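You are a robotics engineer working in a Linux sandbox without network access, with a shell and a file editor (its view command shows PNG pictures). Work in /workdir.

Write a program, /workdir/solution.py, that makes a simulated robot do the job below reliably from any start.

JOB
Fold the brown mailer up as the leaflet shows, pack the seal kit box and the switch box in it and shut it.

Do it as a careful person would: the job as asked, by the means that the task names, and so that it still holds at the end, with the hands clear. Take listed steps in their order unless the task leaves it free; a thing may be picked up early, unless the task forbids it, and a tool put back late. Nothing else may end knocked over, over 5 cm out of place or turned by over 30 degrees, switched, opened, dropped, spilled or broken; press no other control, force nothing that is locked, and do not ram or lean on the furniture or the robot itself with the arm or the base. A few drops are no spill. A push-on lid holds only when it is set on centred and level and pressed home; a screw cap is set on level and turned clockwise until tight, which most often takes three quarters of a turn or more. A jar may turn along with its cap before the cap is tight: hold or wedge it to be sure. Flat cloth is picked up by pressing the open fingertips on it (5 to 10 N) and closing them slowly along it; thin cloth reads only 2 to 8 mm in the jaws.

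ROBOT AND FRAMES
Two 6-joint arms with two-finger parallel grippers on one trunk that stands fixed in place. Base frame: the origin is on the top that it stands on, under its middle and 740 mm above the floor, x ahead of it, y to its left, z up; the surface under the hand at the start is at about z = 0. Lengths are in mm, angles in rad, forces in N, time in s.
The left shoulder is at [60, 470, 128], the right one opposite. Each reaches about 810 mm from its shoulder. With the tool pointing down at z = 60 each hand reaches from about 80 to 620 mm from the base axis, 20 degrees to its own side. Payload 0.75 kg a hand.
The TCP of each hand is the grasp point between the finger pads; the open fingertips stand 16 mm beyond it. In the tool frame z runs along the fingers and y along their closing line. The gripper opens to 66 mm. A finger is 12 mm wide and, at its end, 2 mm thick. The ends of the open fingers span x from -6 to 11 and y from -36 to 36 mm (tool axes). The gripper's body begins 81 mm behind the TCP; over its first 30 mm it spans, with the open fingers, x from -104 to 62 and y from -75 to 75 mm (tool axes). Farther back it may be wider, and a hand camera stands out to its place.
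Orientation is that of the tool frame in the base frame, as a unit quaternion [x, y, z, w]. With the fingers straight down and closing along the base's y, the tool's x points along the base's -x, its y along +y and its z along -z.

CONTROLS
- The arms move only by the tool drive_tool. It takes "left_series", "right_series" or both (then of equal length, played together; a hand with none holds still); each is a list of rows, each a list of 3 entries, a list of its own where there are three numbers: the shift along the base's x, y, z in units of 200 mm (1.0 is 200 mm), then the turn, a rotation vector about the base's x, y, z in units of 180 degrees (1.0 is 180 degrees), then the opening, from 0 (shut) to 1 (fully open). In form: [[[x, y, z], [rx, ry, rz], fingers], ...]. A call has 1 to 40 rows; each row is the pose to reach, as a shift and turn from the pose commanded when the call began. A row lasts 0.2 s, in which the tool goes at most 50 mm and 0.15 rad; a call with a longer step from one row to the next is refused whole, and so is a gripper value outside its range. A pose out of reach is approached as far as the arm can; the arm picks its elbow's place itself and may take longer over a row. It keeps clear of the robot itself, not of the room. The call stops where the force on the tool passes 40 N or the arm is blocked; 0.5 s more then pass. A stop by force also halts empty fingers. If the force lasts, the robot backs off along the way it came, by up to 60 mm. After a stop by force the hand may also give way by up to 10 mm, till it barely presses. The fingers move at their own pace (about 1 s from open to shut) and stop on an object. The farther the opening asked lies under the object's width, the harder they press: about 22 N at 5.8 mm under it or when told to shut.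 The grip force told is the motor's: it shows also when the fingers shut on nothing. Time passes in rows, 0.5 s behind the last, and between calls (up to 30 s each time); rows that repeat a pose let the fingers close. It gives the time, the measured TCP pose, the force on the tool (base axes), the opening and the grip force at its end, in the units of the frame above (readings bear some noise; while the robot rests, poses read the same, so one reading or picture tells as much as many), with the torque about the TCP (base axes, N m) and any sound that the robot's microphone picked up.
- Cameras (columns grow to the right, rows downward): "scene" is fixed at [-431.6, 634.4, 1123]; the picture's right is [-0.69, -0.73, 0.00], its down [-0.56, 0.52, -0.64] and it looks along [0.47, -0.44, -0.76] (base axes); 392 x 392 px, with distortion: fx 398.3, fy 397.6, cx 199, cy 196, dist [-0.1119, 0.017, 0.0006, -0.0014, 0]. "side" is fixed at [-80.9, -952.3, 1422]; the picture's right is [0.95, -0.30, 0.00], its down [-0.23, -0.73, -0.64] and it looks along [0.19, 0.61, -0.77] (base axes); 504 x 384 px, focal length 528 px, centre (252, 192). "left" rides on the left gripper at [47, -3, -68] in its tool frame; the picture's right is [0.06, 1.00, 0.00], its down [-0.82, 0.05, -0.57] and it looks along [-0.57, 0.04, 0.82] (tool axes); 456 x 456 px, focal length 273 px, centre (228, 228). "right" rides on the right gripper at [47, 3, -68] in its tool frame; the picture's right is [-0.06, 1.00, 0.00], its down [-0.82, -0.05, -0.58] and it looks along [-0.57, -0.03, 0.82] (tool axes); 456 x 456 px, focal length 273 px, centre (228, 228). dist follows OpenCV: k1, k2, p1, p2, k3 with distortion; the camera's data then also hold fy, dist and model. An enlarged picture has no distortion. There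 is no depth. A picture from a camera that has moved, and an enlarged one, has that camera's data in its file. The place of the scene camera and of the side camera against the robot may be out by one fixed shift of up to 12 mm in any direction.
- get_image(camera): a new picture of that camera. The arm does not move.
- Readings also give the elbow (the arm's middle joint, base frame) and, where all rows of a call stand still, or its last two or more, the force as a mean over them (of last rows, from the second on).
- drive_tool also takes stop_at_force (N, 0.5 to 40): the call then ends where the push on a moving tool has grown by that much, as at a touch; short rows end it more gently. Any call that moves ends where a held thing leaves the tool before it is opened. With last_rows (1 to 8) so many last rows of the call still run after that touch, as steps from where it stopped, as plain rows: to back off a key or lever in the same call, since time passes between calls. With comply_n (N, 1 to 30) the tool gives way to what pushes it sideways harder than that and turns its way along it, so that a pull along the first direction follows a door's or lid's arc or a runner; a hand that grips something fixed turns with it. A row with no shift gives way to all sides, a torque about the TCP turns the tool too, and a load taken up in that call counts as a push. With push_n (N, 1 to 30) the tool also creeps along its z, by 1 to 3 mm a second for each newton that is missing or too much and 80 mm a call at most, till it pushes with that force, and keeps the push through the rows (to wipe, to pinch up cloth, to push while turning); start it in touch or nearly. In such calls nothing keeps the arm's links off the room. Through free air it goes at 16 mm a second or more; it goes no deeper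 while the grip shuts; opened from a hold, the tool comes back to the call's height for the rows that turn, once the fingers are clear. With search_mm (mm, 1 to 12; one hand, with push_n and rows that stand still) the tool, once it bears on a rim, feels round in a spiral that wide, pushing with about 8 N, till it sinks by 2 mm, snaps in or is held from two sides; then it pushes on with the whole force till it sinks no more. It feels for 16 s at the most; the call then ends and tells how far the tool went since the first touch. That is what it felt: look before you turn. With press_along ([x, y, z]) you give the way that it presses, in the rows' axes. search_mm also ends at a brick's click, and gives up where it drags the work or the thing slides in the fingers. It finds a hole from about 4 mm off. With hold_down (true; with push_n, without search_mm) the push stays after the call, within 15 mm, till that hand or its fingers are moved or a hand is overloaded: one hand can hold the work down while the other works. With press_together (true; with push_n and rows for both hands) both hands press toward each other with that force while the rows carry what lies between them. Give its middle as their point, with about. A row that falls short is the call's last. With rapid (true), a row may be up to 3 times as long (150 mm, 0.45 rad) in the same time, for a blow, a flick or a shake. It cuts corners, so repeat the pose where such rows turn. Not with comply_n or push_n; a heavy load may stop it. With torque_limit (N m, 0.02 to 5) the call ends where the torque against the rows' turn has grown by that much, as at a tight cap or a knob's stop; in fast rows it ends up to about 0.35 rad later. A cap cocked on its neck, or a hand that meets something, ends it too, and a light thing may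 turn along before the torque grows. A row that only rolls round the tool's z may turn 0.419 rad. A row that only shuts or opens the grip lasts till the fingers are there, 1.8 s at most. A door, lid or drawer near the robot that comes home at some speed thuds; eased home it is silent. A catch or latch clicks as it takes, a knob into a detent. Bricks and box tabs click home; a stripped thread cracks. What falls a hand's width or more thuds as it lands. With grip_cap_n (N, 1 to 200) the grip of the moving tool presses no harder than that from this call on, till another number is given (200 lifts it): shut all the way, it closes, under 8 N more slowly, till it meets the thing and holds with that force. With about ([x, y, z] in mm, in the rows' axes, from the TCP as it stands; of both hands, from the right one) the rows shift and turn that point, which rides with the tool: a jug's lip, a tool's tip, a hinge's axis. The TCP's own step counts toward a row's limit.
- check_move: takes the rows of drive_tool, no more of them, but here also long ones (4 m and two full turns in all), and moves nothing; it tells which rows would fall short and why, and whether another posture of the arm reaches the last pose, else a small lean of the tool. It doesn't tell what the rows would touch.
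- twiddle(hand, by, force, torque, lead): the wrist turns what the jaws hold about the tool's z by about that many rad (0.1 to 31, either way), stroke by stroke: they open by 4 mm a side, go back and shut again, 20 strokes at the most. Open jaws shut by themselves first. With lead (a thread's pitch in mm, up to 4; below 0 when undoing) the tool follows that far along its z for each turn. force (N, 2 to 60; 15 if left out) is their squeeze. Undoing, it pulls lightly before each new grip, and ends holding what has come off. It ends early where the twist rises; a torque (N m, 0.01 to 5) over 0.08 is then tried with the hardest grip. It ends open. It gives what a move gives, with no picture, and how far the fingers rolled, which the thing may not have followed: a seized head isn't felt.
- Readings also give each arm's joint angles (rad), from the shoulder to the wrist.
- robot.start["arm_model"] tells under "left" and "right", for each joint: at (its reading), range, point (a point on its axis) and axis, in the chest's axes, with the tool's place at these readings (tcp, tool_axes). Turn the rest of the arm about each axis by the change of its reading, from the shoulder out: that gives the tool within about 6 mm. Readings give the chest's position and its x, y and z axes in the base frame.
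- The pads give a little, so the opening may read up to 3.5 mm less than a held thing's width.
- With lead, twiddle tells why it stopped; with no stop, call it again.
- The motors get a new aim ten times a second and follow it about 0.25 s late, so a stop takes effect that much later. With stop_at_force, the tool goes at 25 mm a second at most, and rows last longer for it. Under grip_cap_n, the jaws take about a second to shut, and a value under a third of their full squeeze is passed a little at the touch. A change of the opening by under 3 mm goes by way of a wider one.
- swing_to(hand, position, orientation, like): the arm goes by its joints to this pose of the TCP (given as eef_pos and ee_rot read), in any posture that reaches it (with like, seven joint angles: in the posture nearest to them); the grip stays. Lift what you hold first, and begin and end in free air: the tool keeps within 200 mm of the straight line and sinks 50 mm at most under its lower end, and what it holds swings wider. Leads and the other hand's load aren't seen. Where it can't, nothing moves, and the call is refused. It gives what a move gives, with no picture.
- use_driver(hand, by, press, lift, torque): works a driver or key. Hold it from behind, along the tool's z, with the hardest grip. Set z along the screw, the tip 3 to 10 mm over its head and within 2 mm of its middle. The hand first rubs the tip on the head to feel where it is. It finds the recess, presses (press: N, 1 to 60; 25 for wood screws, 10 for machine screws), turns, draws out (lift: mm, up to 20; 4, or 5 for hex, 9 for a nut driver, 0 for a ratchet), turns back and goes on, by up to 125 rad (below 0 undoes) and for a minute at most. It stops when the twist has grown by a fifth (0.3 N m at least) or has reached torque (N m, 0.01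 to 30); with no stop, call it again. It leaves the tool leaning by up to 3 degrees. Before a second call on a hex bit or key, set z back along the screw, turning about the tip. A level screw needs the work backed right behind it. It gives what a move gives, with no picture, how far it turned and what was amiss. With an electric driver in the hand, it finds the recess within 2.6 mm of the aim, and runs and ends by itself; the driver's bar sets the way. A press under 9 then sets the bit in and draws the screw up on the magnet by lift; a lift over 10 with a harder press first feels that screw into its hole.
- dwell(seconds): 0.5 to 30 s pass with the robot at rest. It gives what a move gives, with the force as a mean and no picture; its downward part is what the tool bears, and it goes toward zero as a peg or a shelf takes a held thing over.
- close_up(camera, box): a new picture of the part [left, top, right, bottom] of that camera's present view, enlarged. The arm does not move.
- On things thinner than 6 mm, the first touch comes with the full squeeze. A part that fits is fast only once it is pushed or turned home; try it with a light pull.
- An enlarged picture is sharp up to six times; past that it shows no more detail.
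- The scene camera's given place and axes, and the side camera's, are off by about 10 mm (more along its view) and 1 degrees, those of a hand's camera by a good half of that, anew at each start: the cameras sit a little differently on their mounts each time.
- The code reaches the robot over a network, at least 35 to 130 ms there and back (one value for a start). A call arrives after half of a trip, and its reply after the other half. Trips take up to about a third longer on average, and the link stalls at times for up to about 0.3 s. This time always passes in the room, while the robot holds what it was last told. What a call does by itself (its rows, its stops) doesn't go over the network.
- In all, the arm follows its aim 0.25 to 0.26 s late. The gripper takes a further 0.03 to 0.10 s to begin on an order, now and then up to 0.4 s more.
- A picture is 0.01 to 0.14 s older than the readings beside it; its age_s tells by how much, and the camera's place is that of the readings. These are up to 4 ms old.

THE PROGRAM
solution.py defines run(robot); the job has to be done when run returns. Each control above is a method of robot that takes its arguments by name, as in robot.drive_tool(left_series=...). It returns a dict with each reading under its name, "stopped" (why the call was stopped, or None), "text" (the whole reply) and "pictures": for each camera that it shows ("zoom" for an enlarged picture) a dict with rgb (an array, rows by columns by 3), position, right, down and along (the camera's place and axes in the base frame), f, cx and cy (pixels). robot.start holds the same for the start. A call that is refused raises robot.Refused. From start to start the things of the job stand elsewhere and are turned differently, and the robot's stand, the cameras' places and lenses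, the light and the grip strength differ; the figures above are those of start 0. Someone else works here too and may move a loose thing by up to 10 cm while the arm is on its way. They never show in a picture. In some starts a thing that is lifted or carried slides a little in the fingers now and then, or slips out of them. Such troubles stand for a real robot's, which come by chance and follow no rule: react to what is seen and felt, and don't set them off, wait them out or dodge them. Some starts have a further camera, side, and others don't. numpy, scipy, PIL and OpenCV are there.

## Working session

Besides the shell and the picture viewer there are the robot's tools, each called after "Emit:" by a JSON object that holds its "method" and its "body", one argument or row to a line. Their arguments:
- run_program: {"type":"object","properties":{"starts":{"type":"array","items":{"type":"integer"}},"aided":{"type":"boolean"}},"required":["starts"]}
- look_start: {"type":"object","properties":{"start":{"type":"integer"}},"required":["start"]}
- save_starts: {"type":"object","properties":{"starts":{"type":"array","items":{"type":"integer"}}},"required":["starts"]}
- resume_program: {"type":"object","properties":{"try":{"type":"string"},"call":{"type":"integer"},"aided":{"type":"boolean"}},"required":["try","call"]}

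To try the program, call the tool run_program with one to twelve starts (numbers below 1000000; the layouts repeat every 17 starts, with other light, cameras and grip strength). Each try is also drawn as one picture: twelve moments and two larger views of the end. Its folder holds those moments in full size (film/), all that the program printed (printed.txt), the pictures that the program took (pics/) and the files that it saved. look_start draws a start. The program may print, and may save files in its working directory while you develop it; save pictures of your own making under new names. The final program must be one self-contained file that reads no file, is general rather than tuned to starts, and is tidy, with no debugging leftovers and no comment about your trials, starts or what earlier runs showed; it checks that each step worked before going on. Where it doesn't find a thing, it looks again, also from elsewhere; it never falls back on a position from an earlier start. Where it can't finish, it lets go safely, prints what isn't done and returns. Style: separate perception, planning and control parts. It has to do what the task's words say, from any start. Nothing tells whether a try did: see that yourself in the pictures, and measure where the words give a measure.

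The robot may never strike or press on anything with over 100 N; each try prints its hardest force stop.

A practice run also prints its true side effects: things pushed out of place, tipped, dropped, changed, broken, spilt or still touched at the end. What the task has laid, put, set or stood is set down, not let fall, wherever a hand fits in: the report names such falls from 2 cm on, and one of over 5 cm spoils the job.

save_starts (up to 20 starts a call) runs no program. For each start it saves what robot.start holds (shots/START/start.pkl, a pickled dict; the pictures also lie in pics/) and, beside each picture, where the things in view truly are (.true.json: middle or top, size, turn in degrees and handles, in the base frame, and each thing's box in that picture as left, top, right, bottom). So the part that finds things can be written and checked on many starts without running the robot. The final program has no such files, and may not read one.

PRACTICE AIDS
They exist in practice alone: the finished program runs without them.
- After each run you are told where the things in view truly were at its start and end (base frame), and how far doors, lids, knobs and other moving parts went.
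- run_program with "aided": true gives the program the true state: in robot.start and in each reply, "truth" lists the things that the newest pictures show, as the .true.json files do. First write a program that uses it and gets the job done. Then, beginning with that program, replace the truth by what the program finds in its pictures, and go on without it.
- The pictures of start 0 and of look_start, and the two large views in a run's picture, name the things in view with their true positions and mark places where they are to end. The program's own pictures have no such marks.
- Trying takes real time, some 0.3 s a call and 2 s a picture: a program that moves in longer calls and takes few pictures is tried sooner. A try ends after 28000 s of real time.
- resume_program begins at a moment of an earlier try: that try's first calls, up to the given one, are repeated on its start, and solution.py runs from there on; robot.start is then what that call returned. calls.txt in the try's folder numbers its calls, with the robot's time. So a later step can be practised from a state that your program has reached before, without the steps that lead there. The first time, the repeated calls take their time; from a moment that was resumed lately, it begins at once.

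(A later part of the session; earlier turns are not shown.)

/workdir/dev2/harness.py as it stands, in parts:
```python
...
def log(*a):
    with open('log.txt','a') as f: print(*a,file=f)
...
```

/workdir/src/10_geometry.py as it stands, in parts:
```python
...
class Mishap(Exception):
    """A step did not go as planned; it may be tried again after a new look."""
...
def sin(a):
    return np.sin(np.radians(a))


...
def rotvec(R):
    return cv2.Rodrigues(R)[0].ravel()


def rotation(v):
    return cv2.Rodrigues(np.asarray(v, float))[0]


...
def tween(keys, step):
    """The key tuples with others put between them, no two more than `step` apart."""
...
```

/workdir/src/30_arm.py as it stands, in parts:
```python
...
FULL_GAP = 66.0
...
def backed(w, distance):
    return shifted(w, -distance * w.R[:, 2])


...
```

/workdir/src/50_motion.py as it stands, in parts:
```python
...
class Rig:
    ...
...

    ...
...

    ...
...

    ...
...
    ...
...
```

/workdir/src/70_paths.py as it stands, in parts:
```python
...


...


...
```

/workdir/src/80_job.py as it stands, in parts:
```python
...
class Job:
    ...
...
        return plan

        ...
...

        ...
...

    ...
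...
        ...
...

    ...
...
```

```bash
        return q - self.SAG * weight + self.heading * (self.STICK + self.STICK_PER_LOAD * np.abs(weight)) + bias

    def rest_at(self, q):
        self.q, self.heading, self.bias, self.push = q, np.zeros(6), np.zeros(6), np.zeros(3)
        self.commanded = linkage(self.hand, q)[:2]

E
cat > 40_planner.py <<'E'

# =============================================================== planning

def finger_corners(gap, side):
    return np.array([(2.5 + a * min(6 + 0.305 * d, 27), side * (gap / 2 + y), 16 - d)
                     for d in (0, 70, 90) for a in (-1, 1) for y in (0.087 * d, 2 + 0.4 * d)])


HAND_PARTS = [cuboid((-28, 28), (-75, 75), (-81, -111)), cuboid((35, 66), (-20, 20), (-60, -100)),
              cuboid((-110, -20), (-25, 25), (-81, -150)), cuboid((-35, 35), (-35, 35), (-111, -215))]
HAND_POINTS = np.vstack([surface_points(part, 14) for part in HAND_PARTS])
FINGER_POINTS = surface_points(finger_corners(0, 1), 9)
MAST_RADIUS, MAST_FOOT, LINK_RADIUS, SHOULDER_RADIUS = 25.0, 50.0, 38.0, 105.0
Plan = namedtuple('Plan', 'hand flipped margin option')


def outline_distances(outline, origin=400):
    picture = np.ones((2 * origin, 2 * origin), np.uint8)
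    cv2.fillPoly(picture, [np.round(np.array(outline)[:, ::-1] + origin).astype(np.int32)], 0)
    return distance_transform_edt(picture).astype(np.float32)


PANEL_DISTANCES = {name: outline_distances(panel.outline) for name, panel in PANELS.items()}


def panel_distance(mailer, name, points):
    R, t = mailer.frame(name)
    local = (points - t) @ R
    index = np.clip(np.round(local[:, :2]).astype(int) + 400, 0, 799)
    beside = PANEL_DISTANCES[name][index[:, 0], index[:, 1]]
    return np.hypot(beside, np.maximum(np.abs(local[:, 2] - CARD / 2) - CARD, 0))


def hand_points(P, R, gap):
    """Points on the gripper's body, and points on its fingers."""
    finger = FINGER_POINTS + (0, gap / 2, 0)
    return P + HAND_POINTS @ R.T, P + np.vstack([finger, finger * (1, -1, 1)]) @ R.T


def link_points(hand, q):
    start, elbow, wrist = linkage(hand, q)[2][[0, 2, 3]]
    return np.vstack([np.linspace(start, elbow, 8)[3:], np.linspace(elbow, wrist, 10)])


class Planner:
    """Rates hand paths by their room from joint limits, the robot, the mailer and other things."""

    def __init__(self, arms):
        self.arms = arms
        self.table = None

    def other_arm(self, hand):
        arm = self.arms[OTHER[hand]]
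        return (cKDTree(np.vstack(hand_points(*arm.pose(arm.q), arm.gap))[::2]),
                cKDTree(link_points(arm.hand, arm.q)))

    def room(self, hand, q, gap, mailer, touched=(), other=None):
        """Distances (mm) from the arm to all that it must keep off; the fingers may touch some panels."""
        body, fingers = hand_points(*self.arms[hand].pose(q), gap)
        whole, links = np.vstack([body, fingers]), link_points(hand, q)
        from_mast = np.hypot(whole[:, 0], whole[:, 1]) - np.where(whole[:, 2] < 100, MAST_FOOT, MAST_RADIUS)
        from_shoulder = np.hypot(whole[:, 0] - 60, np.abs(whole[:, 1]) - 470) + np.maximum(whole[:, 2] - 220, 0)
        room = {'table': body[:, 2].min() if 'base' in touched else whole[:, 2].min(),
                'mast': min(from_mast.min(), np.hypot(links[:, 0], links[:, 1]).min() - MAST_RADIUS - LINK_RADIUS) - 8,
                'shoulder': min(from_shoulder.min() - SHOULDER_RADIUS, (2.7 - q[2]) * 100)}
        if self.table is not None:
            room['things'] = min(self.table.room(body if 'things' in touched else whole),
                                 self.table.room(links) - LINK_RADIUS)
        if other is not None:
            sparse = whole[::3]
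            room['other arm'] = min(other[0].query(sparse, distance_upper_bound=150)[0].min(),
                                    other[0].query(links, distance_upper_bound=150)[0].min() - LINK_RADIUS,
                                    other[1].query(sparse, distance_upper_bound=150)[0].min() - LINK_RADIUS, 100) - 10
        for name in CREASES if mailer is not None else ():
            R, t = mailer.frame(name)
            if R[2, 2] > 0.998 and abs(mailer.point(name, *PANELS[name].outline[0])[2]) < 6:
                continue
            distance = panel_distance(mailer, name, body if name in touched else whole)
            room[name] = distance.min() - 0.5 * np.count_nonzero(distance == 0)
        return room

    def margins(self, hand, ways, flipped, touched=(), other=None):
        """The least room of each kind along a path, with the joints' room reckoned in mm too."""
        least, before = {}, None
        for w in ways:
            q = self.arms[hand].joints(w.P, w.R, flipped)
            if q is None or (before is not None and np.abs(q - before).max() > 2.5):
                return {'reach': -100.0}
            before = q
            room = self.room(hand, q, w.gap, w.mailer, ('base', *touched), other)
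            room['joints'] = min((q - JOINT_LOW).min(), (JOINT_HIGH - q).min(), q[2] - 0.5) * 100 - 3
            room['wrist'] = (abs(q[4]) - 0.18) * 80
            for kind, value in room.items():
                least[kind] = min(least.get(kind, np.inf), value)
        return least

    @staticmethod
    def soft_least(margins):
        values = np.minimum(list(margins.values()), 40.0)
        return -5.0 * np.log(np.exp(-values / 5.0).sum())

    def choose(self, options, path_of, touched=(), beside_other=False):
        """The best of the options. Each begins with a hand; path_of(*option) gives its waypoints."""
        best = None
        for option in options:
            hand, ways = option[0], path_of(*option)
            other = self.other_arm(hand) if beside_other else None
            for flipped in (False, True):
                margin = self.soft_least(self.margins(hand, ways, flipped, touched, other))
                if best is None or margin > best.margin:
                    best = Plan(hand, flipped, margin, option)
        return best

    def raised(self, hand, q, height, radius=None, bearing=None):
        """q with the wrist moved up to a height, and drawn in or round if asked."""
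        offset = linkage(hand, q)[2][3] - shoulder(hand)
        out = min(np.hypot(*offset[:2]), 470.0) if radius is None else radius
        angle = np.arctan2(offset[1], offset[0]) if bearing is None else -SIGN[hand] * bearing
        wrist = shoulder(hand) + (out * np.cos(angle), out * np.sin(angle), max(offset[2], height - 128))
        first = reach_wrist(hand, wrist)
        return q if first is None else np.r_[first, q[3:]]

    def route(self, hand, goal, gap, mailer, touched=()):
        """Postures to swing through, the goal included, that keep the arm clear on its way there."""
        start, other = self.arms[hand].q, self.other_arm(hand)

        def clearance(q):
            return min(self.room(hand, q, gap, mailer, touched, other).values())

        wanted = min(25.0, clearance(start) - 3, clearance(goal) - 3)
        routes = [[goal]]
        for height in (340, 440, 520):
            a, b = self.raised(hand, start, height), self.raised(hand, goal, height)
            routes += [[a, goal], [b, goal], [a, b, goal]]
        for bearing in (0.4, -0.1):
            c, d = (self.raised(hand, q, 480, 330, bearing) for q in (start, goal))
            routes += [[c, d, goal], [self.raised(hand, start, 480), c, d, self.raised(hand, goal, 480), goal]]
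        best = (-np.inf, None)
        for route in routes:
            least = np.inf
            for q in tween([start, *route], 0.1)[1:-1]:
                least = min(least, clearance(q))
                if least <= best[0]:
                    break
            if least >= wanted:
                return route
            if least > best[0]:
                best = (least, route)
        if best[0] < min(0.0, wanted - 10):
            raise Mishap(f'no clear way for the {hand} arm')
        return best[1]

E
cat > 50_motion.py <<'E'

# =============================================================== control

class Rig:
    """Moves the arms along waypoints given in the true base frame."""

    def __init__(self, robot):
        self.robot = robot
        self.reading = robot.start
        self.arms = {hand: Arm(hand) for hand in SIGN}
        self.planner = Planner(self.arms)
        self.heard = ''
        for hand, arm in self.arms.items():
            arm.rest_at(self.joints(hand))

    def joints(self, hand):
        return np.array(self.reading[f'{hand}_joint angles'])[[0, 1, 3, 4, 5, 6]]

    def gap(self, hand):
        return self.reading[f'{hand}_finger_gap']

    def here(self, hand):
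        arm = self.arms[hand]
        return Way(*arm.pose(arm.q), arm.gap, None)

    def call(self, control, hands=(), **arguments):
        try:
            self.reading = getattr(self.robot, control)(**arguments)
        except self.robot.Refused as refusal:
            self.give_up(hands, f'{control} was refused: {refusal}')
        self.heard += self.reading['text']
        if self.reading['stopped'] or 'out of reach' in self.reading['text']:
            self.give_up(hands, self.reading['stopped'] or 'a pose was out of reach')

    def give_up(self, hands, why):
        for hand in hands:
            self.arms[hand].rest_at(self.joints(hand))
        raise Mishap(why)

    def wait(self, seconds):
        self.call('dwell', seconds=seconds)

    def swing(self, hand, goal):
        """Joint-space move, in pieces short enough for the tool to keep near its straight line."""
        arm = self.arms[hand]
        path = np.array([linkage(hand, q)[0] for q in np.linspace(arm.q, goal, 9)])
        bulge = np.linalg.norm(path - np.linspace(path[0], path[-1], 9), axis=1).max()
        if bulge > 150 or path[:, 2].min() < min(path[0, 2], path[-1, 2]) - 35:
            self.swing(hand, (arm.q + goal) / 2)
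            return self.swing(hand, goal)
        order = arm.order_for(goal)
        P, R = linkage(hand, order)[:2]
        self.call('swing_to', [hand], hand=hand, position=P.tolist(),
                  orientation=Rotation.from_matrix(R).as_quat().tolist(), like=[*order[:2], 0.0, *order[2:]])
        arm.commanded = (P, R)

    def travel(self, hand, w, flipped, mailer, touched=()):
        """Through free air to a waypoint; the grip stays as it is."""
        goal = self.arms[hand].joints(w.P, w.R, flipped)
        if goal is None:
            raise Mishap('a pose is out of reach')
        self.travel_to(hand, goal, mailer, touched)

    def travel_to(self, hand, goal, mailer, touched=()):
        if np.abs(goal - self.arms[hand].q).max() > 0.01:
            for q in self.planner.route(hand, goal, self.arms[hand].gap, mailer, touched):
                self.swing(hand, q)

    def follow(self, hand, ways, step=20.0, turn=7.0, hold=0, **options):
        """Along straight lines through the waypoints, by at most `step` mm and `turn` degrees a row."""
        arm = self.arms[hand]
        flipped = arm.q[4] + arm.errors[4] < 0
        last, targets = self.here(hand), []
        for w in ways:
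            shift, spin = w.P - last.P, rotvec(w.R @ last.R.T)
            n = int(max(np.linalg.norm(shift) / step, np.degrees(np.linalg.norm(spin)) / turn) - 1e-3) + 1
            targets += [(arm.joints(last.P + shift * k / n, rotation(spin * k / n) @ last.R, flipped), w.gap)
                        for k in range(1, n + 1)]
            last = w
        if any(q is None for q, _ in targets):
            raise Mishap('a pose is out of reach')
        rows, (P0, R0) = [], arm.commanded
        for q, gap in targets + targets[-1:] * hold:
            P, R = linkage(hand, arm.order_for(q))[:2]
            spin = rotvec(R @ R0.T)
            n = int(max(np.linalg.norm(P - P0) / 48, np.linalg.norm(spin) / 0.145)) + 1
            rows += [(P0 + (P - P0) * k / n, rotation(spin * k / n) @ R0, gap) for k in range(1, n + 1)]
            P0, R0 = P, R
        for first in range(0, len(rows), 20):
            part, (P0, R0) = rows[first:first + 20], arm.commanded
            series = [[((P - P0) / 200).tolist(), (rotvec(R @ R0.T) / np.pi).tolist(), gap / FULL_GAP]
                      for P, R, gap in part]
            arm.gap = part[-1][2]
            self.call('drive_tool', [hand], **{f'{hand}_series': series}, **options)
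            arm.commanded = part[-1][:2]

    def grip(self, hand, gap, force=200):
        self.follow(hand, [self.here(hand)._replace(gap=gap)], hold=3, grip_cap_n=force)

    def press(self, hand, newtons):
        """From the next move on, the fingertips bear down with this force."""
        self.arms[hand].push = -newtons * UP

E
cat > 70_paths.py <<'E'

# =============================================================== hand paths for the folds

Grasp = namedtuple('Grasp', 'panel point slant facing')


def pinch_way(mailer, grasp, gap=0.0):
    """The fingers pinch a panel at a point; the hand lies in the panel's plane, toward `slant`."""
    R, _ = mailer.frame(grasp.panel)
    body = np.array([cos(grasp.slant), sin(grasp.slant), 0.0])
    return way(mailer.point(grasp.panel, *grasp.point), R @ aim(body, grasp.facing * np.cross(UP, body)), gap, mailer)


def fold_ways(mailer, grasp, creases, keys, step=6.0):
    """The pinched panel is led through the key angles of the creases."""
    return [pinch_way(mailer.bent(dict(zip(creases, key))), grasp) for key in tween(keys, step)]


def ear_grasp(side, end, height, out, slant, facing=1):
    s, e = SIGN[side], END[end]
    return Grasp(f'{side} {end} ear', (e * (WALL_U + height), s * (EAR_V + out)),
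                 np.degrees(np.arctan2(s * cos(slant), e * sin(slant))), facing * s * e)


def span_way(mailer, name, u, width, facing, tilt, outward=0.0, height=3.0, squeeze=0.0):
    """One fingertip stands on a flat flap's crease, the other at its free edge; tilting lifts the edge."""
    s = PANELS[name].outward[1]
    opening = min(FULL_GAP, width + 5)
    R = mailer.axes @ aim((0, -s * sin(tilt), cos(tilt)), (facing, 0, 0))
    inner_tip = fingertip(opening + 1, s * facing)
    place = mailer.at(u, s * (PANELS[name].crease + width + outward - opening - 1), height)
    return way(place, R, opening - squeeze, mailer, inner_tip)


def side_wall_state(mailer, side, outer, roll):
    return mailer.bent({f'{side} outer': outer, f'{side} top': roll / 2, f'{side} inner': roll / 2})

E
cat > 80_job.py <<'E'

# =============================================================== the job

WORK_PLACE = (285.0, 0.0, 0.0)


class Job:
    def __init__(self, robot):
        self.rig = Rig(robot)
        self.planner = self.rig.planner
        self.eyes = Eyes(self.rig)
        self.mailer = None

    def look(self, expected=None):
        self.mailer = self.eyes.mailer(self.mailer.bent(expected or {}))

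    def choose(self, options, path_of, touched=(), beside_other=False):
        plan = self.planner.choose(options, path_of, touched, beside_other)
        if plan.margin < -25:
            raise Mishap('no hand has room for this')
        return plan

    def take_hold(self, plan, w, opening, touched=()):
        """Bring the open fingers over a panel along their own length, and pinch it."""
        rig, hand = self.rig, plan.hand
        w = w._replace(gap=opening)
        rig.travel(hand, backed(w, 70), plan.flipped, self.mailer, touched)
        rig.follow(hand, [backed(w, 60), backed(w, 45), backed(w, 30), w], step=15)
        rig.grip(hand, 0)
        if not 1.0 < rig.gap(hand) < 6.0:
            raise Mishap('the card is not between the fingers')

    def let_go(self, hand, opening=20.0):
        self.rig.grip(hand, opening)
        self.rig.follow(hand, [backed(self.rig.here(hand), 70)])

    def lift_flap(self, name, u, width, tilts):
        """Raise the free edge of a flat flap off the table, so that a finger fits under it."""
        rig = self.rig

        def path(hand, facing):
            return [span_way(self.mailer, name, u, width, facing, *key)
                    for key in ((-2, 4, 90), (-2, 0, 3), (tilts[-1] / 2, 0, 4), (tilts[-1] - 2, 0, 4))]

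        plan = self.choose(product(SIGN, (1, -1)), path, (name,))
        hand, facing = plan.option

        def at(*key):
            return span_way(self.mailer, name, u, width, facing, *key)

        rig.travel(hand, at(-2.6, 6, 70), plan.flipped, self.mailer)
        for tilt in tilts:
            rig.follow(hand, [at(-2.6, 6, z) for z in (30, 12, 7, 3.6)])
            rig.follow(hand, [at(-2.6, 0, 3.3)], step=2)
            rig.press(hand, 20)
            rig.follow(hand, [at(-2.2)])
            rig.follow(hand, [at(-2.2, 0, 3, 3)], hold=1, grip_cap_n=8)
            rig.follow(hand, [at(a - 2.2, 0, 3 + 1.5 * sin(a), 3 + 0.08 * a) for (a,) in tween([[0], [tilt]], 7)[1:]])
            rig.press(hand, 0)
            rig.follow(hand, [at(tilt - 2.2, 0, 8)._replace(gap=FULL_GAP)])
            rig.follow(hand, [at(tilt - 2.2, 2, 30)._replace(gap=FULL_GAP)])
        rig.follow(hand, [at(0, 2, 80)])

    def raise_wall(self, end):
        """Raise the front or back wall by one of its ears, and bend it on till it stands by itself."""
        rig = self.rig
        lifting, bending = [(0, 48), (20, 40), (55, 18)], [(55, 18), (90, 0), (146, -15)]

        def path(hand, slant, facing, step=20):
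            grasp, creases = ear_grasp(hand, end, 34, 38, slant, facing), (end, f'{hand} {end} ear')
            first = fold_ways(self.mailer, grasp, creases, lifting, step)
            return ([backed(first[0], 70)] + first +
                    fold_ways(self.mailer.placed(*WORK_PLACE), grasp, creases, bending, step))

        ears = [f'{side} {end} ear' for side in SIGN]
        side = self.choose(product(SIGN, (32, 40), (1, -1)), path, ears + ['left wing', 'right wing']).hand
        ear = f'{side} {end} ear'
        self.lift_flap(ear, 90 * END[end], 57, (28, 45))
        self.look({ear: 22})
        plan = self.choose(product([side], (32, 36, 40, 45), (1, -1)), path, ears + ['left wing', 'right wing'])
        grasp, creases = ear_grasp(side, end, 34, 38, *plan.option[1:]), (end, ear)
        ways = fold_ways(self.mailer, grasp, creases, lifting)
        self.take_hold(plan, ways[0], FULL_GAP)
        rig.follow(side, ways)
        self.mailer = self.mailer.placed(*WORK_PLACE)
        onward = fold_ways(self.mailer, grasp, creases, bending)
        if np.linalg.norm(onward[0].P - ways[-1].P) > 15:
            rig.follow(side, [shifted(ways[-1], 15 * UP), shifted(onward[0], 15 * UP)], step=12, turn=4)
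        rig.follow(side, onward)
        rig.wait(25)
        rig.follow(side, fold_ways(self.mailer, grasp, creases, [bending[-1], (86, 0)]))
        self.let_go(side)
        self.look({end: 82, ear: 0})

    def fold_ear(self, side, end):
        ear = f'{side} {end} ear'
        creases, start = (end, ear), (self.mailer[end], self.mailer[ear])
        keys = [start, (70, 70), (72, 132)] if end == 'back' else [start, (82, 70), (82, 135)]

        def path(hand, slant, facing):
            ways = fold_ways(self.mailer, ear_grasp(side, end, 44, 38, slant, facing), creases, keys, 15)
            return [backed(ways[0], 70)] + ways

        slants = (28, 34, 40, 45) if end == 'back' else (60, 75)
        plan = self.choose(product([side], slants, (1, -1)), path, (ear, f'{side} wing'))
        grasp = ear_grasp(side, end, 44, 38, *plan.option[1:])
        ways = fold_ways(self.mailer, grasp, creases, keys)
        self.take_hold(plan, ways[0], 30)
        self.rig.follow(side, ways)
        self.rig.wait(20)
        self.rig.follow(side, fold_ways(self.mailer, grasp, creases, [keys[-1], (start[0], 80)]))
        self.let_go(side)
        self.look({ear: 80})

E
mkdir -p /workdir/dev2; cd /workdir/dev2
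cat > harness.py <<'E'

# ---- practice harness
import pickle,os,time
np.set_printoptions(precision=1,suppress=True,linewidth=200)
exec(open('/workdir/dev/cal.py').read())
TRUTH_NAME={'back':'back wall','front':'front wall','lid':'lid','tuck':'tuck flap'}
for _n in SIGN: TRUTH_NAME.update({_n+' wing':_n+' lid wing',_n+' back ear':_n+' back ear',_n+' front ear':_n+' front ear',_n+' outer':_n+' outer wall',_n+' top':_n+' wall top',_n+' inner':_n+' inner wall'})
SHORT={n:''.join(w[0] for w in n.split()) if ' ' in n else n[:2] for n in CREASES}
def log(*a):
    with open('log.txt','a') as f: print(*a,file=f)
def things(r):
    t=r.get('truth') or []
    if isinstance(t,dict): t=t['things']
    return {x['name'].replace('brown mailer ',''):x for x in t}
def brief(m,ref=None): return 'M(%.0f,%.0f,%.0f) '%(m.x,m.y,m.yaw)+' '.join('%s=%.0f'%(SHORT[n],m[n]) for n in CREASES if (abs(m[n])>2 if ref is None else abs(m[n]-ref[n])>1.5))
class Proxy:
    """counts calls, keeps the newest truth"""
    def __init__(s,robot): s.robot=robot; s.n=0; s.start=robot.start; s.Refused=robot.Refused; s.T={}; s.note(robot.start); s.dry=bool(robot.start.get('dry')); s.shown=None
    def note(s,r):
        T=things(r); s.T.update(T); s.fresh=set(T)
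    def __getattr__(s,k):
        f=getattr(s.robot,k)
        def call(**kw):
            if k not in('get_image','close_up'): s.n+=1
            r=f(**kw); s.note(r); return r
        return call
    def truth(s):
        T=s.T; t=T['brown mailer']; A={n:T[k]['now'] for n,k in TRUTH_NAME.items() if k in T}; yaw=t['yaw']+90
        m=Mailer(*t['centre'][:2],yaw,A); a=[];b=[]
        for n,(u,v) in CENTRE.items():
            k=TRUTH_NAME.get(n,'brown mailer')
            if k in s.fresh and t['tilt']<1.5: a.append(Mailer(0,0,0,A).point(n,u,v)[:2]); b.append(T[k]['centre'][:2])
        if len(a)>5:
            a=np.array(a); b=np.array(b,float); a0=a-a.mean(0); b0=b-b.mean(0); th=np.arctan2((a0[:,0]*b0[:,1]-a0[:,1]*b0[:,0]).sum(),(a0*b0).sum())
            c=b.mean(0)-rot_z(th)[:2,:2]@a.mean(0)
            if abs(wrapped(np.degrees(th)-yaw))<1: m=m.placed(*c,np.degrees(th))
        return m
CENTRE={'base':(0,0),'back':(95.5,0),'lid':(189.6,0),'tuck':(279.7,0),'front':(-95,0)}
for _n,_s in SIGN.items(): CENTRE.update({_n+' outer':(0,132.4*_s),_n+' top':(0,169.9*_s),_n+' inner':(0,206.5*_s),_n+' wing':(189.6,112.5*_s),_n+' back ear':(94.2,122.6*_s),_n+' front ear':(-94.2,122.6*_s)})
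def spy():
    call=Rig.call
    def logged(s,control,hands=(),**kw):
        why=''
        try: call(s,control,hands,**kw)
        except Mishap as e: why=' MISHAP %s'%e; raise
        finally:
            r=s.reading; R=s.robot; txt=''
            for h in hands:
                a=s.arms[h]; P,Q=a.pose(s.joints(h)); P0,Q0=a.pose(a.q)
                txt+=' %s e%.0f/%.0f F%s g%.1f/%.0f'%(h[0],np.linalg.norm(P-P0),np.degrees(np.linalg.norm(rotvec(Q.T@Q0))),str(np.round(r[h+'_wrist_force']).astype(int)).replace('  ',' '),r[h+'_finger_gap'],r[h+'_grip_force'])
            if 'brown mailer' in R.T and not R.dry:
                m=R.truth(); t=R.T['brown mailer']; txt+=' '+brief(m,R.shown)+(' tilt%d z%d'%(t['tilt'],t['centre'][2]) if t['tilt']>1.5 or t['centre'][2]>3 else ''); R.shown=m
            ex=[l for l in r['text'].split('\n') if l and not l.startswith(('left_','right_','chest','time','stops so')) and 'joints allow' not in l]
            log('%d %.0fs %s%s%s%s'%(R.n,r['time'],control[:2],txt,why,' NOTE %s'%str(ex)[:200] if ex else ''))
    Rig.call=logged
    choose=Planner.choose
    def chosen(s,options,path_of,touched=(),beside_other=False):
        t=time.process_time(); p=choose(s,options,path_of,touched,beside_other); W=s.margins(p.hand,path_of(*p.option),p.flipped,touched,s.other_arm(p.hand) if beside_other else None)
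        log('  plan',p.option,'flip' if p.flipped else '','%.0f'%p.margin,{k:int(v) for k,v in sorted(W.items(),key=lambda t:t[1]) if v<15},'%.1fs'%(time.process_time()-t)); return p
    Planner.choose=chosen
def freeze(o):
    if isinstance(o,Proxy): return ('@robot',)
    if isinstance(o,tuple) and hasattr(o,'_fields'): return ('@nt',type(o).__name__,[freeze(x) for x in o])
    if type(o).__name__ in globals() and hasattr(o,'__dict__') and type(o).__module__==Rig.__module__:
        if id(o) in SEEN: return ('@ref',id(o))
        SEEN[id(o)]=1; return ('@obj',type(o).__name__,id(o),{k:freeze(v) for k,v in o.__dict__.items()})
    if isinstance(o,dict): return {k:freeze(v) for k,v in o.items()}
    if isinstance(o,list): return [freeze(v) for v in o]
    return o
def thaw(o,R):
    if isinstance(o,tuple) and o and isinstance(o[0],str):
        if o[0]=='@robot': return R
        if o[0]=='@nt': return globals()[o[1]](*[thaw(x,R) for x in o[2]])
        if o[0]=='@ref': return SEEN[o[1]]
        if o[0]=='@obj':
            C=globals()[o[1]]; x=SEEN[o[2]]=C.__new__(C); x.__dict__.update({k:thaw(v,R) for k,v in o[3].items()}); return x
    if isinstance(o,dict): return {k:thaw(v,R) for k,v in o.items()}
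    if isinstance(o,list): return [thaw(v,R) for v in o]
    return o
SEEN={}
def staged(robot,stages,resume=None,S=None):
    """stages: list of (name, function of job); resume: (run folder, checkpoint name)"""
    spy(); R=Proxy(robot)
    if resume:
        D=pickle.load(open('/workdir/runs/%s/ck_%s.pkl'%resume,'rb')); SEEN.clear(); J=thaw(D['J'],R); R.n=D['n']; R.T=D['T']|(R.T if not R.dry else {})
        if R.dry: robot.q={h:solve_joints(h,*a.commanded,a.q[4]<0) for h,a in J.rig.arms.items()}
    else:
        J=Job(R)
        if S is not None:
            for h,a in J.rig.arms.items(): a.errors=np.array(CAL.get((S,h),{'x':np.zeros(18)})['x'])
            J.mailer=R.truth()
    if R.dry: robot.job=J
    for name,f in stages:
        if not R.dry: SEEN.clear(); J.rig.heard=''; pickle.dump(dict(J=freeze(J),n=R.n,T=R.T),open('ck_%s.pkl'%name,'wb'))
        log('#### %s at call %d'%(name,R.n))
        try: f(J)
        except Mishap as e: log('FAILED',e); J.eyes.snap(J.mailer); return
E
cat > trueeyes.py <<'E'

def view_pose(hand,target,distance=380,elevation=58,bearing=110):
    s=SIGN[hand]; d=np.array([cos(elevation)*cos(bearing),s*cos(elevation)*sin(bearing),sin(elevation)])
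    sight=unit([-0.36,0,0.93]); z=-d; top=unit(UP-z*(z@UP)); F=np.column_stack([-top,np.cross(z,-top),z]); R=F@rot_y(np.radians(21))
    return way(np.array(target)+d*distance,R,66,None,np.array([47,0,-68.]))
class Eyes:
    def __init__(s,rig): s.rig=rig; s.fixed={k:{a:b for a,b in p.items() if a!='rgb'} for k,p in rig.robot.start['pictures'].items() if k in('scene','side')}; s.k=0
    def zoom(s,cam,P,half):
        p=s.fixed[cam]; d=np.array(P)-p['position']; z=d@p['along']; x,y=p['cx']+p['f']*(d@p['right'])/z,p['cy']+p['f']*(d@p['down'])/z; w=p['f']*half/np.linalg.norm(d); H,W={'scene':(392,392),'side':(384,504)}[cam]
        return s.rig.robot.close_up(camera=cam,box=[int(np.clip(x-w,0,W-10)),int(np.clip(y-w,0,H-10)),int(np.clip(x+w,10,W)),int(np.clip(y+w,10,H))])['pictures']['zoom']
    def snap(s,m,half=170,at=(0,0,50)):
        if not s.rig.robot.dry: return [(c,s.zoom(c,m.at(*at),half)) for c in s.fixed]
    def mailer(s,guess):
        rig=s.rig; R=rig.robot
        for h in SIGN:
            if rig.arms[h].gap<66: rig.grip(h,66)
            rig.travel(h,view_pose(h,(270,0,50),400,58,100),False,guess)
        if R.dry: return guess
        pics=s.snap(guess,270,(40,0,50))+[(h,R.get_image(camera=h)['pictures'][h]) for h in SIGN]; m=R.truth()
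        pickle.dump(dict(pics=pics,q={h:rig.joints(h) for h in SIGN},errors={h:a.errors for h,a in rig.arms.items()},truth=(m.x,m.y,m.yaw,m.angles),guess=(guess.x,guess.y,guess.yaw,guess.angles),T=R.T),open('look_%03d.pkl'%R.n,'wb'))
        log('  look',brief(m)); return m
def move_box(J,h,c,yaw,goal,gyaw,z=0):
    rig=J.rig; W=lambda p,a,z,g:way((p[0],p[1],z),aim(UP,(cos(a),sin(a),0)),g)
    rig.travel(h,W(c,yaw,100,66),False,J.mailer); rig.follow(h,[W(c,yaw,k,66) for k in (40,14,5)]); rig.grip(h,0,15)
    rig.follow(h,[W(c,yaw,100,0),W(goal,gyaw,100,0)]+[W(goal,gyaw,z+k,0) for k in (25,10,5)],step=30); rig.grip(h,60); rig.follow(h,[W(goal,gyaw,110,60)],step=30)
E
cat > x1.py <<'E'
def park(J):
    J.look(); move_box(J,'right',(209,-170),123,(400,-390),180); move_box(J,'right',(463,-213),146,(490,-300),180)
def run(robot): staged(robot,[('park',park),('back',lambda J:J.raise_wall('back')),('front',lambda J:J.raise_wall('front')),
   ('e1',lambda J:J.fold_ear('left','back')),('e2',lambda J:J.fold_ear('right','back')),('e3',lambda J:J.fold_ear('left','front')),('e4',lambda J:J.fold_ear('right','front')),('end',lambda J:0)],S=4)
E
cd /workdir; cat > tools/mk2.sh <<'E'
#!/bin/bash
cd /workdir; cat src/[1-5]*.py src/[78]*.py dev2/harness.py dev2/trueeyes.py "$@" > solution.py
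E
chmod +x tools/mk2.sh
cat > tools/dry2.py <<'E'
# offline kinematic dry run: python tools/dry2.py START [call numbers to draw]
import sys; exec(open('/workdir/tools/layouts.py').read().split("if __name__")[0]); _truth=truth; _mont=mont
exec(open('/workdir/solution.py').read())
S=int(sys.argv[1]); os.makedirs('/tmp/dry',exist_ok=True); os.chdir('/tmp/dry'); open('log.txt','w').close()
class Fake:
    class Refused(Exception): pass
    def __init__(s):
        s.start=pickle.load(open(f'/workdir/shots/{S}/start.pkl','rb')); s.start['truth']=[dict(t) for t in _truth(S).values()]; s.start['dry']=True
        s.q={h:np.array(s.start[h+'_joint angles'])[[0,1,3,4,5,6]] for h in SIGN}; s.gap={h:66. for h in SIGN}; s.t=0; s.frames={}
    def reply(s):
        r=dict(s.start); r.update(stopped=None,text='',time=s.t); r['truth']=[]
        for h in SIGN: q=s.q[h]; r[h+'_joint angles']=[q[0],q[1],0,*q[2:]]; r[h+'_finger_gap']=max(s.gap[h],2.2)
        J=getattr(s,'job',None)
        if J: s.frames[J.rig.robot.n]=({h:(*a.pose(a.q),a.gap,linkage(h,a.q)[2]) for h,a in J.rig.arms.items()},LAST[0] or J.mailer)
        return r
    def solve(s,h,P,R,ref):
        c=[q for q in (solve_joints(h,P,R,f) for f in (0,1)) if q is not None]
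        if not c: log('  UNREACHABLE',h,P); return ref
        q=min(c,key=lambda q:np.abs(q-ref).sum())
        if min((q-JOINT_LOW).min(),(JOINT_HIGH-q).min())<0: log('  LIMIT',h,q)
        return q
    def swing_to(s,hand,position,orientation,like): s.t+=2; s.q[hand]=s.solve(hand,np.array(position),Rotation.from_quat(orientation).as_matrix(),np.array(like)[[0,1,3,4,5,6]]); return s.reply()
    def drive_tool(s,**kw):
        for h in SIGN:
            if h+'_series' not in kw: continue
            P,R=linkage(h,s.q[h])[:2]; s.t+=.6+.2*len(kw[h+'_series'])
            for d,r,g in kw[h+'_series']:
                q=s.solve(h,P+200*np.array(d),rotation(np.pi*np.array(r))@R,s.q[h])
                if np.abs(q-s.q[h]).max()>.6: log('  JUMP',h,s.q[h],q)
                s.q[h]=q; s.gap[h]=66*g
        return s.reply()
    def dwell(s,seconds): s.t+=seconds; return s.reply()
LAST=[None]; _f=Rig.follow
def _follow(s,hand,ways,*a,**k): LAST[0]=ways[-1].mailer or LAST[0]; _f(s,hand,ways,*a,**k)
Rig.follow=_follow
def draw(fr,tag):
    H,m=fr; c=m.at(0,0,0); ims=[]
    for ax in ([[0,-1,0],[-1,0,0]],[[1,0,0],[0,0,-1]],[[0,-1,0],[0,0,-1]]):
        ax=np.array(ax,float); im=np.full((260 if ax[1,2] else 330,420,3),255,np.uint8); o=np.array([210,245 if ax[1,2] else 170])
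        px=lambda P:np.round(((np.array(P)-c)@m.axes)@ax.T*.7+o).astype(np.int32)
        for n,t in PANELS.items(): cv2.polylines(im,[px([m.point(n,*p) for p in t.outline])],True,(0,110,200),1,cv2.LINE_AA)
        for h,(P,R,gap,pts) in H.items():
            col=(200,0,0) if h=='left' else (0,140,0)
            for V in HAND_PARTS+[finger_corners(gap,1),finger_corners(gap,-1)]: cv2.polylines(im,[cv2.convexHull(px(P+V@R.T))],True,col,1,cv2.LINE_AA)
            cv2.polylines(im,[px([pts[0],pts[2],pts[3]])],False,col,2)
        ims.append(im)
    im=np.vstack(ims); cv2.putText(im,tag,(5,20),0,.6,(0,0,0),2); return im
R_=Fake()
try: run(R_)
finally: print(''.join(l for l in open('log.txt') if l[0] in ' #F' or 'MISHAP' in l)[:6000],'time',R_.t)
if len(sys.argv)>2: cv2.imwrite('/workdir/view/a.png',_mont([draw(R_.frames[int(i)],i) for i in sys.argv[2].split(',')],4))
E
tools/mk2.sh dev2/x1.py; time python tools/dry2.py 4
```

```text
#### park at call 0
#### back at call 14
  plan ('left', 40, 1) flip 0 {'shoulder': 2, 'left wing': 6, 'table': 12} 0.1s
  plan ('left', -1)  28 {} 0.0s
  plan ('left', 40, 1) flip 0 {'shoulder': 2, 'left wing': 6, 'table': 12} 0.1s
#### front at call 49
  plan ('left', 40, 1) flip -5 {'left wing': -2, 'wrist': 2, 'joints': 3, 'shoulder': 11, 'table': 12} 0.1s
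  plan ('left', -1)  25 {} 0.0s
  plan ('left', 40, 1) flip -5 {'left wing': -2, 'wrist': 2, 'joints': 3, 'shoulder': 11, 'table': 12} 0.1s
#### e1 at call 83
  plan ('left', 40, 1)  -3 {'wrist': -1, 'tuck': 9, 'lid': 11, 'left wing': 13} 0.1s
  JUMP left [ 0.8  0.1  2.2  1.   0.2 -0.9] [ 0.9  0.1  2.2  0.3  0.1 -0.1]
  JUMP left [ 0.9  0.1  2.2  0.3  0.1 -0.1] [ 0.9  0.1  2.2 -0.2  0.2  0.6]
#### e2 at call 95
  plan ('right', 40, 1)  1 {'wrist': 4, 'tuck': 9, 'lid': 11, 'right wing': 13} 0.1s
  JUMP right [ 0.8  0.1  2.2  0.9  0.2 -0.9] [ 0.9  0.1  2.2  0.3  0.2 -0.2]
  JUMP right [ 0.9  0.1  2.2  0.3  0.2 -0.2] [ 0.9  0.1  2.1 -0.2  0.3  0.5]
#### e3 at call 107
  plan ('left', 75, 1)  11 {'front': 11} 0.1s
#### e4 at call 118
  plan ('right', 75, 1)  11 {'front': 11} 0.1s
#### end at call 129
 time 356.7999999999999
real	0m2.686s
user	0m2.534s
sys	0m0.187s
```

```bash
cd /workdir; python - <<'E'
s=open('src/50_motion.py').read()
old=s[s.index("        last, targets = self.here(hand), []"):s.index("        rows, (P0, R0) = [], arm.commanded")]
new='''        last, q, targets = self.here(hand), arm.q, []
        for w in ways:
            goal = arm.joints(w.P, w.R, flipped)
            if goal is None:
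                raise Mishap('a pose is out of reach')
            shift, spin = w.P - last.P, rotvec(w.R @ last.R.T)
            n = int(max(np.linalg.norm(shift) / step, np.degrees(np.linalg.norm(spin)) / turn,
                        np.abs(goal - q).max() / 0.2) - 1e-3) + 1
            targets += [(arm.joints(last.P + shift * k / n, rotation(spin * k / n) @ last.R, flipped), w.gap)
                        for k in range(1, n + 1)]
            last, q = w, goal
'''
s=s.replace(old,new); open('src/50_motion.py','w').write(s)
s=open('src/80_job.py').read()
s=s.replace('''        def path(hand, slant, facing):
            ways = fold_ways(self.mailer, ear_grasp(side, end, 44, 38, slant, facing), creases, keys, 15)
            return [backed(ways[0], 70)] + ways

        slants = (28, 34, 40, 45) if end == 'back' else (60, 75)
        plan = self.choose(product([side], slants, (1, -1)), path, (ear, f'{side} wing'))
        grasp = ear_grasp(side, end, 44, 38, *plan.option[1:])''','''        def path(hand, grasp):
            ways = fold_ways(self.mailer, grasp, creases, keys, 10)
            return [backed(ways[0], 70)] + ways

        slants = (28, 40, 44, 48, 52) if end == 'back' else (60, 75)
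        grasps = [ear_grasp(side, end, height, out, slant, facing) for (height, out), slant, facing
                  in product(((44, 38), (34, 43)), slants, (1, -1))]
        plan = self.choose(product([side], grasps), path, (ear, f'{side} wing'))
        grasp = plan.option[1]''')
s=s.replace("keys = [start, (70, 70), (72, 132)]","keys = [start, (70, 35), (72, 132)]")
open('src/80_job.py','w').write(s)
s=open('dev2/harness.py').read()
s=s.replace("log('  plan',p.option,","log('  plan',str(p.option).replace('np.float64','')[:130],")
open('dev2/harness.py','w').write(s)
E
tools/mk2.sh dev2/x1.py; time python tools/dry2.py 4
```

```text
#### park at call 0
#### back at call 14
  plan ('left', 40, 1) flip 0 {'shoulder': 2, 'left wing': 6, 'table': 12} 0.1s
  plan ('left', -1)  28 {} 0.0s
  plan ('left', 40, 1) flip 0 {'shoulder': 2, 'left wing': 6, 'table': 12} 0.1s
#### front at call 50
  plan ('left', 40, 1) flip -5 {'left wing': -2, 'wrist': 2, 'joints': 3, 'shoulder': 11, 'table': 12} 0.1s
  plan ('left', -1)  25 {} 0.0s
  plan ('left', 40, 1) flip -5 {'left wing': -2, 'wrist': 2, 'joints': 3, 'shoulder': 11, 'table': 12} 0.1s
#### e1 at call 84
  plan ('left', Grasp(panel='left back ear', point=(105.5, 133.0), slant=(50.00000000000001), facing=1.0))  2 {'wrist': 5, 'tuck': 9, 'lid': 11, 'left wing': 13} 0.4s
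#### e2 at call 96
  plan ('right', Grasp(panel='right back ear', point=(105.5, -133.0), slant=(-50.00000000000001), facing=-1.0))  4 {'tuck': 9, 'lid': 11, 'wrist': 11, 'right wing': 13} 0.4s
#### e3 at call 108
  plan ('left', Grasp(panel='left front ear', point=(-95.5, 138.0), slant=(165.00000000000003), facing=-1.0))  11 {'front': 13} 0.2s
#### e4 at call 119
  plan ('right', Grasp(panel='right front ear', point=(-95.5, -138.0), slant=(-165.00000000000003), facing=1.0))  11 {'front': 13} 0.2s
#### end at call 130
 time 365.39999999999986
real	0m3.635s
user	0m3.660s
sys	0m0.172s
```

Emit:
{"method": "run_program", "body": {
  "starts": [4],
  "aided": true
}}

```text
start 4: the program ran to its end; ended at 73 s after 48 calls; force stops 0; side effects: none; picture: runs/023_start4/film.png
truly, at the start (base frame, mm): brown mailer middle [162.0, 155.0, 2.0], turned -86.0 degrees; seal kit box middle [463.0, -213.0, 10.0], turned 146.0 degrees; brown mailer inside top [166.0, 155.0, 3.0], turned -86.0 degrees; switch box middle [209.0, -170.0, 11.0], turned -57.0 degrees; brown mailer lid middle [351.0, 169.0, 2.0], turned to -0.0 degrees (shut 90.0, open 0.0); brown mailer tuck flap middle [441.0, 176.0, 2.0], turned to -0.0 degrees (shut 90.0, open 0.0); brown mailer right lid wing middle [360.0, 57.0, 2.0], turned to 0.0 degrees (shut 90.0, open 0.0); mailer leaflet middle [592.0, 127.0, 133.0], turned -91.0 degrees; brown mailer left lid wing middle [343.0, 281.0, 2.0], turned to 0.0 degrees (shut 90.0, open 0.0); brown mailer back wall middle [257.0, 162.0, 2.0], turned to -0.0 degrees (shut 90.0, open 0.0); brown mailer right back ear middle [265.0, 40.0, 2.0], turned to 0.0 degrees (shut 90.0, open 0.0); brown mailer left back ear middle [247.0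, 284.0, 2.0], turned to 0.0 degrees (shut 90.0, open 0.0); brown mailer right inner wall middle [177.0, -51.0, 2.0], turned to 0.0 degrees (shut 90.0, open 0.0); brown mailer right wall top middle [175.0, -15.0, 2.0], turned to 0.0 degrees (shut 90.0, open 0.0); brown mailer right outer wall middle [172.0, 23.0, 2.0], turned to 0.0 degrees (shut 90.0, open 0.0); brown mailer left outer wall middle [152.0, 287.0, 2.0], turned to 0.0 degrees (shut 90.0, open 0.0)
truly, at the end (base frame, mm): brown mailer middle [157.0, 138.0, 2.0], turned -85.0 degrees; seal kit box middle [491.0, -301.0, 10.0], turned -180.0 degrees; brown mailer inside top [161.0, 138.0, 3.0], turned -85.0 degrees; switch box middle [399.0, -390.0, 11.0], turned 0.0 degrees; brown mailer left back ear middle [240.0, 268.0, 5.0], turned to 6.9 degrees (shut 90.0, open 0.0); brown mailer left lid wing middle [337.0, 266.0, 2.0], turned to 0.2 degrees (shut 90.0, open 0.0); brown mailer left outer wall middle [146.0, 270.0, 2.0], turned to 0.0 degrees (shut 90.0, open 0.0); brown mailer left wall top middle [142.0, 307.0, 2.0], turned to 0.0 degrees (shut 90.0, open 0.0); brown mailer left inner wall middle [139.0, 344.0, 2.0], turned to 0.0 degrees (shut 90.0, open 0.0); brown mailer back wall middle [253.0, 146.0, 2.0], turned to -0.0 degrees (shut 90.0, open 0.0); brown mailer lid middle [346.0, 154.0, 2.0], turned to 0.0 degrees (shut 90.0, open 0.0); brown mailer left front ear middle [53.0, 252.0, 2.0], turned to 0.0 degrees (shut 90.0, open 0.0); brown mailer tuck flap middle [436.0, 162.0, 2.0], turned to -0.0 degrees (shut 90.0, open 0.0); brown mailer front wall middle [62.0, 129.0, 2.0], turned to -0.0 degrees (shut 90.0, open 0.0); brown mailer right back ear middle [262.0, 24.0, 2.0], turned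 to 0.0 degrees (shut 90.0, open 0.0); brown mailer right lid wing middle [356.0, 42.0, 2.0], turned to 0.0 degrees (shut 90.0, open 0.0)
truly, parts that move: brown mailer lid turns from 90 (shut) to 0 (open) degrees: -0 at the start, -0 to -0 on the way, 0 at the end; brown mailer tuck flap turns from 90 (shut) to 0 (open) degrees: -0 at the start, -0 to -0 on the way, -0 at the end; brown mailer right lid wing turns from 90 (shut) to 0 (open) degrees: 0 at the start, 0 to 0 on the way, 0 at the end; brown mailer left lid wing turns from 90 (shut) to 0 (open) degrees: 0 at the start, 0 to 0.2 on the way, 0.2 at the end; brown mailer back wall turns from 90 (shut) to 0 (open) degrees: -0 at the start, -0 to -0 on the way, -0 at the end; brown mailer right back ear turns from 90 (shut) to 0 (open) degrees: 0 at the start, 0 to 0 on the way, 0 at the end; brown mailer left back ear turns from 90 (shut) to 0 (open) degrees: 0 at the start, 0 to 29.8 on the way, 6.9 at the end; brown mailer right inner wall turns from 90 (shut) to 0 (open) degrees: 0 at the start, 0 to 0 on the way, -0 at the end
```

```bash
cd /workdir; sed -n '/back at/,$p' runs/023_start4/log.txt | cut -c1-170
```

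```text
#### back at call 14
  plan ('left', 40, 1) flip -0 {'shoulder': 2, 'left wing': 6, 'table': 12} 0.1s
  plan ('left', -1)  28 {} 0.0s
15 33s sw l e1/0 F[ 2 -3 0] g65.7/0 M(162,155,4) 
16 35s dr l e1/0 F[2 0 2] g61.8/0 M(162,155,4) 
17 36s dr l e1/0 F[-2 4 0] g61.9/0 M(162,153,4) 
18 37s dr l e1/0 F[ 4 -2 10] g62.4/1 M(162,153,4) 
19 38s dr l e1/0 F[ 2 -5 14] g61.3/4 M(162,154,4) 
20 40s dr l e2/1 F[-2 7 10] g58.6/5 M(162,154,4) lbe=30
21 41s dr l e1/0 F[ 0 0 -3] g65.8/0 M(162,153,4) lbe=8
22 42s dr l e1/0 F[ 0 0 -4] g65.8/0 M(162,153,4) 
23 44s dr l e1/0 F[ 0 -2 2] g62.7/0 M(162,153,4) 
24 46s dr l e1/0 F[-3 3 2] g62.7/0 M(162,153,4) 
25 47s dr l e2/0 F[ 1 -2 16] g63.7/2 M(162,153,4) 
26 48s dr l e2/0 F[ 2 -4 14] g60.1/4 M(161,154,4) 
27 51s dr l e5/1 F[-2 6 9] g53.8/0 M(161,154,4) lbe=10
28 52s dr l e1/0 F[ 0 1 -3] g66.0/0 M(161,153,4) 
29 53s dr l e1/0 F[ 0 0 -2] g66.0/0 M(161,153,4) 
30 55s dr l e0/0 F[ 3 -3 0] g62.9/0 M(161,153,4) 
31 57s dr l e1/0 F[-1 1 -1] g66.0/0 M(161,153,4) 
32 59s sw l e1/0 F[-3 4 -4] g66.0/0 M(161,153,4) 
33 61s dr r e12/1 F[-1 0 0] g66.1/0 M(161,153,4) 
34 62s sw r e2/0 F[ 0 -1 -2] g66.1/0 M(161,153,4) 
  look M(161,153,4) lbe=10
  plan ('left', 40, 1) flip 0 {'shoulder': 2, 'left wing': 6, 'table': 12} 0.1s
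35 66s sw l e1/0 F[ 0 -1 1] g66.0/0 M(161,153,4) 
36 68s sw l e0/0 F[2 0 2] g66.0/0 M(161,153,4) 
37 70s dr l e1/0 F[1 0 2] g66.0/0 M(158,142,5) lbe=3
38 72s dr l e1/0 F[1 1 2] g0.0/21 M(157,138,5) lbe=7
FAILED the card is not between the fingers
```

```bash
cd /workdir; python - <<'E'
s=open('src/80_job.py').read()
old=s[s.index("        def at(*key):"):s.index("    def raise_wall")]
new='''        def at(tilt, outward, *more):
            return span_way(self.mailer, name, u, width, facing, tilt - 2.2, outward, *more)

        rig.travel(hand, at(0, 6, 70), plan.flipped, self.mailer)
        for k, tilt in enumerate(tilts):
            nudge = -2.0 - 3.0 * k
            rig.follow(hand, [at(-0.4, nudge + 8, z) for z in (30, 12, 7, 3.6)])
            rig.follow(hand, [at(-0.4, nudge, 3.3)], step=2)
            rig.press(hand, 20)
            rig.follow(hand, [at(0, nudge)])
            rig.follow(hand, [at(0, nudge, 3, 3.5)], hold=1, grip_cap_n=8)
            rig.follow(hand, [at(a, nudge, 3 + 1.5 * sin(a), 3.5 + 0.08 * a) for (a,) in tween([[0], [tilt]], 7)[1:]])
            rig.press(hand, 0)
            rig.follow(hand, [at(tilt, nudge, 8)._replace(gap=FULL_GAP)])
            rig.follow(hand, [at(tilt, nudge + 2, 30)._replace(gap=FULL_GAP)])
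        rig.follow(hand, [at(0, 2, 80)._replace(gap=FULL_GAP)])

'''
s=s.replace(old,new); open('src/80_job.py','w').write(s)
E
cat > dev2/x1.py <<'E'
def run(robot): staged(robot,[('back',lambda J:J.raise_wall('back')),('front',lambda J:J.raise_wall('front')),
   ('e1',lambda J:J.fold_ear('left','back')),('e2',lambda J:J.fold_ear('right','back')),('e3',lambda J:J.fold_ear('left','front')),('e4',lambda J:J.fold_ear('right','front')),('end',lambda J:0)],('023_start4','back'))
E
tools/mk2.sh dev2/x1.py; python tools/dry2.py 4 | tail -3
```

```text
  plan ('right', Grasp(panel='right front ear', point=(-95.5, -138.0), slant=(-165.00000000000003), facing=1.0))  11 {'front': 13} 0.2s
#### end at call 128
 time 335.5999999999999
```

Emit:
{"method": "resume_program", "body": {
  "try": "023_start4",
  "call": 14,
  "aided": true
}}

```text
start 4: the program ran to its end; ended at 62 s after 29 calls; force stops 0; side effects: none; picture: runs/024_start4/film.png
truly, at the start (base frame, mm): brown mailer middle [162.0, 155.0, 2.0], turned -86.0 degrees; seal kit box middle [463.0, -213.0, 10.0], turned 146.0 degrees; brown mailer inside top [166.0, 155.0, 3.0], turned -86.0 degrees; switch box middle [209.0, -170.0, 11.0], turned -57.0 degrees; brown mailer lid middle [351.0, 169.0, 2.0], turned to -0.0 degrees (shut 90.0, open 0.0); brown mailer tuck flap middle [441.0, 176.0, 2.0], turned to -0.0 degrees (shut 90.0, open 0.0); brown mailer right lid wing middle [360.0, 57.0, 2.0], turned to 0.0 degrees (shut 90.0, open 0.0); mailer leaflet middle [592.0, 127.0, 133.0], turned -91.0 degrees; brown mailer left lid wing middle [343.0, 281.0, 2.0], turned to 0.0 degrees (shut 90.0, open 0.0); brown mailer back wall middle [257.0, 162.0, 2.0], turned to -0.0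 degrees (shut 90.0, open 0.0); brown mailer right back ear middle [265.0, 40.0, 2.0], turned to 0.0 degrees (shut 90.0, open 0.0); brown mailer left back ear middle [247.0, 284.0, 2.0], turned to 0.0 degrees (shut 90.0, open 0.0); brown mailer right inner wall middle [177.0, -51.0, 2.0], turned to 0.0 degrees (shut 90.0, open 0.0); brown mailer right wall top middle [175.0, -15.0, 2.0], turned to 0.0 degrees (shut 90.0, open 0.0); brown mailer right outer wall middle [172.0, 23.0, 2.0], turned to 0.0 degrees (shut 90.0, open 0.0); brown mailer left outer wall middle [152.0, 287.0, 2.0], turned to 0.0 degrees (shut 90.0, open 0.0)
truly, at the end (base frame, mm): brown mailer middle [164.0, 127.0, 2.0], turned -88.0 degrees; seal kit box middle [463.0, -213.0, 10.0], turned 146.0 degrees; brown mailer inside top [168.0, 127.0, 3.0], turned -88.0 degrees; switch box middle [399.0, -390.0, 11.0], turned 0.0 degrees; brown mailer left back ear middle [255.0, 251.0, 8.0], turned to 13.9 degrees (shut 90.0, open 0.0); brown mailer left lid wing middle [351.0, 245.0, 2.0], turned to 0.2 degrees (shut 90.0, open 0.0); brown mailer left wall top middle [160.0, 297.0, 2.0], turned to 0.0 degrees (shut 90.0, open 0.0); brown mailer left outer wall middle [161.0, 260.0, 2.0], turned to -0.0 degrees (shut 90.0, open 0.0); brown mailer left inner wall middle [159.0, 334.0, 2.0], turned to 0.0 degrees (shut 90.0, open 0.0); brown mailer back wall middle [260.0, 130.0, 2.0], turned to -0.0 degrees (shut 90.0, open 0.0); brown mailer lid middle [354.0, 132.0, 2.0], turned to 0.0 degrees (shut 90.0, open 0.0); brown mailer left front ear middle [67.0, 247.0, 2.0], turned to 0.0 degrees (shut 90.0, open 0.0); brown mailer tuck flap middle [444.0, 135.0, 2.0], turned to -0.0 degrees (shut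 90.0, open 0.0); brown mailer front wall middle [69.0, 125.0, 2.0], turned to 0.0 degrees (shut 90.0, open 0.0); brown mailer right back ear middle [262.0, 7.0, 2.0], turned to 0.0 degrees (shut 90.0, open 0.0); brown mailer right lid wing middle [357.0, 20.0, 2.0], turned to 0.0 degrees (shut 90.0, open 0.0)
truly, parts that move: brown mailer lid turns from 90 (shut) to 0 (open) degrees: -0 at the start, -0 to 0.1 on the way, 0 at the end; brown mailer tuck flap turns from 90 (shut) to 0 (open) degrees: -0 at the start, -0 to -0 on the way, -0 at the end; brown mailer right lid wing turns from 90 (shut) to 0 (open) degrees: 0 at the start, 0 to 0 on the way, 0 at the end; brown mailer left lid wing turns from 90 (shut) to 0 (open) degrees: 0 at the start, 0 to 0.2 on the way, 0.2 at the end; brown mailer back wall turns from 90 (shut) to 0 (open) degrees: -0 at the start, -0 to -0 on the way, -0 at the end; brown mailer right back ear turns from 90 (shut) to 0 (open) degrees: 0 at the start, 0 to 0 on the way, 0 at the end; brown mailer left back ear turns from 90 (shut) to 0 (open) degrees: 0 at the start, 0 to 29.3 on the way, 13.9 at the end; brown mailer right inner wall turns from 90 (shut) to 0 (open) degrees: 0 at the start, 0 to 0 on the way, -0 at the end
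```

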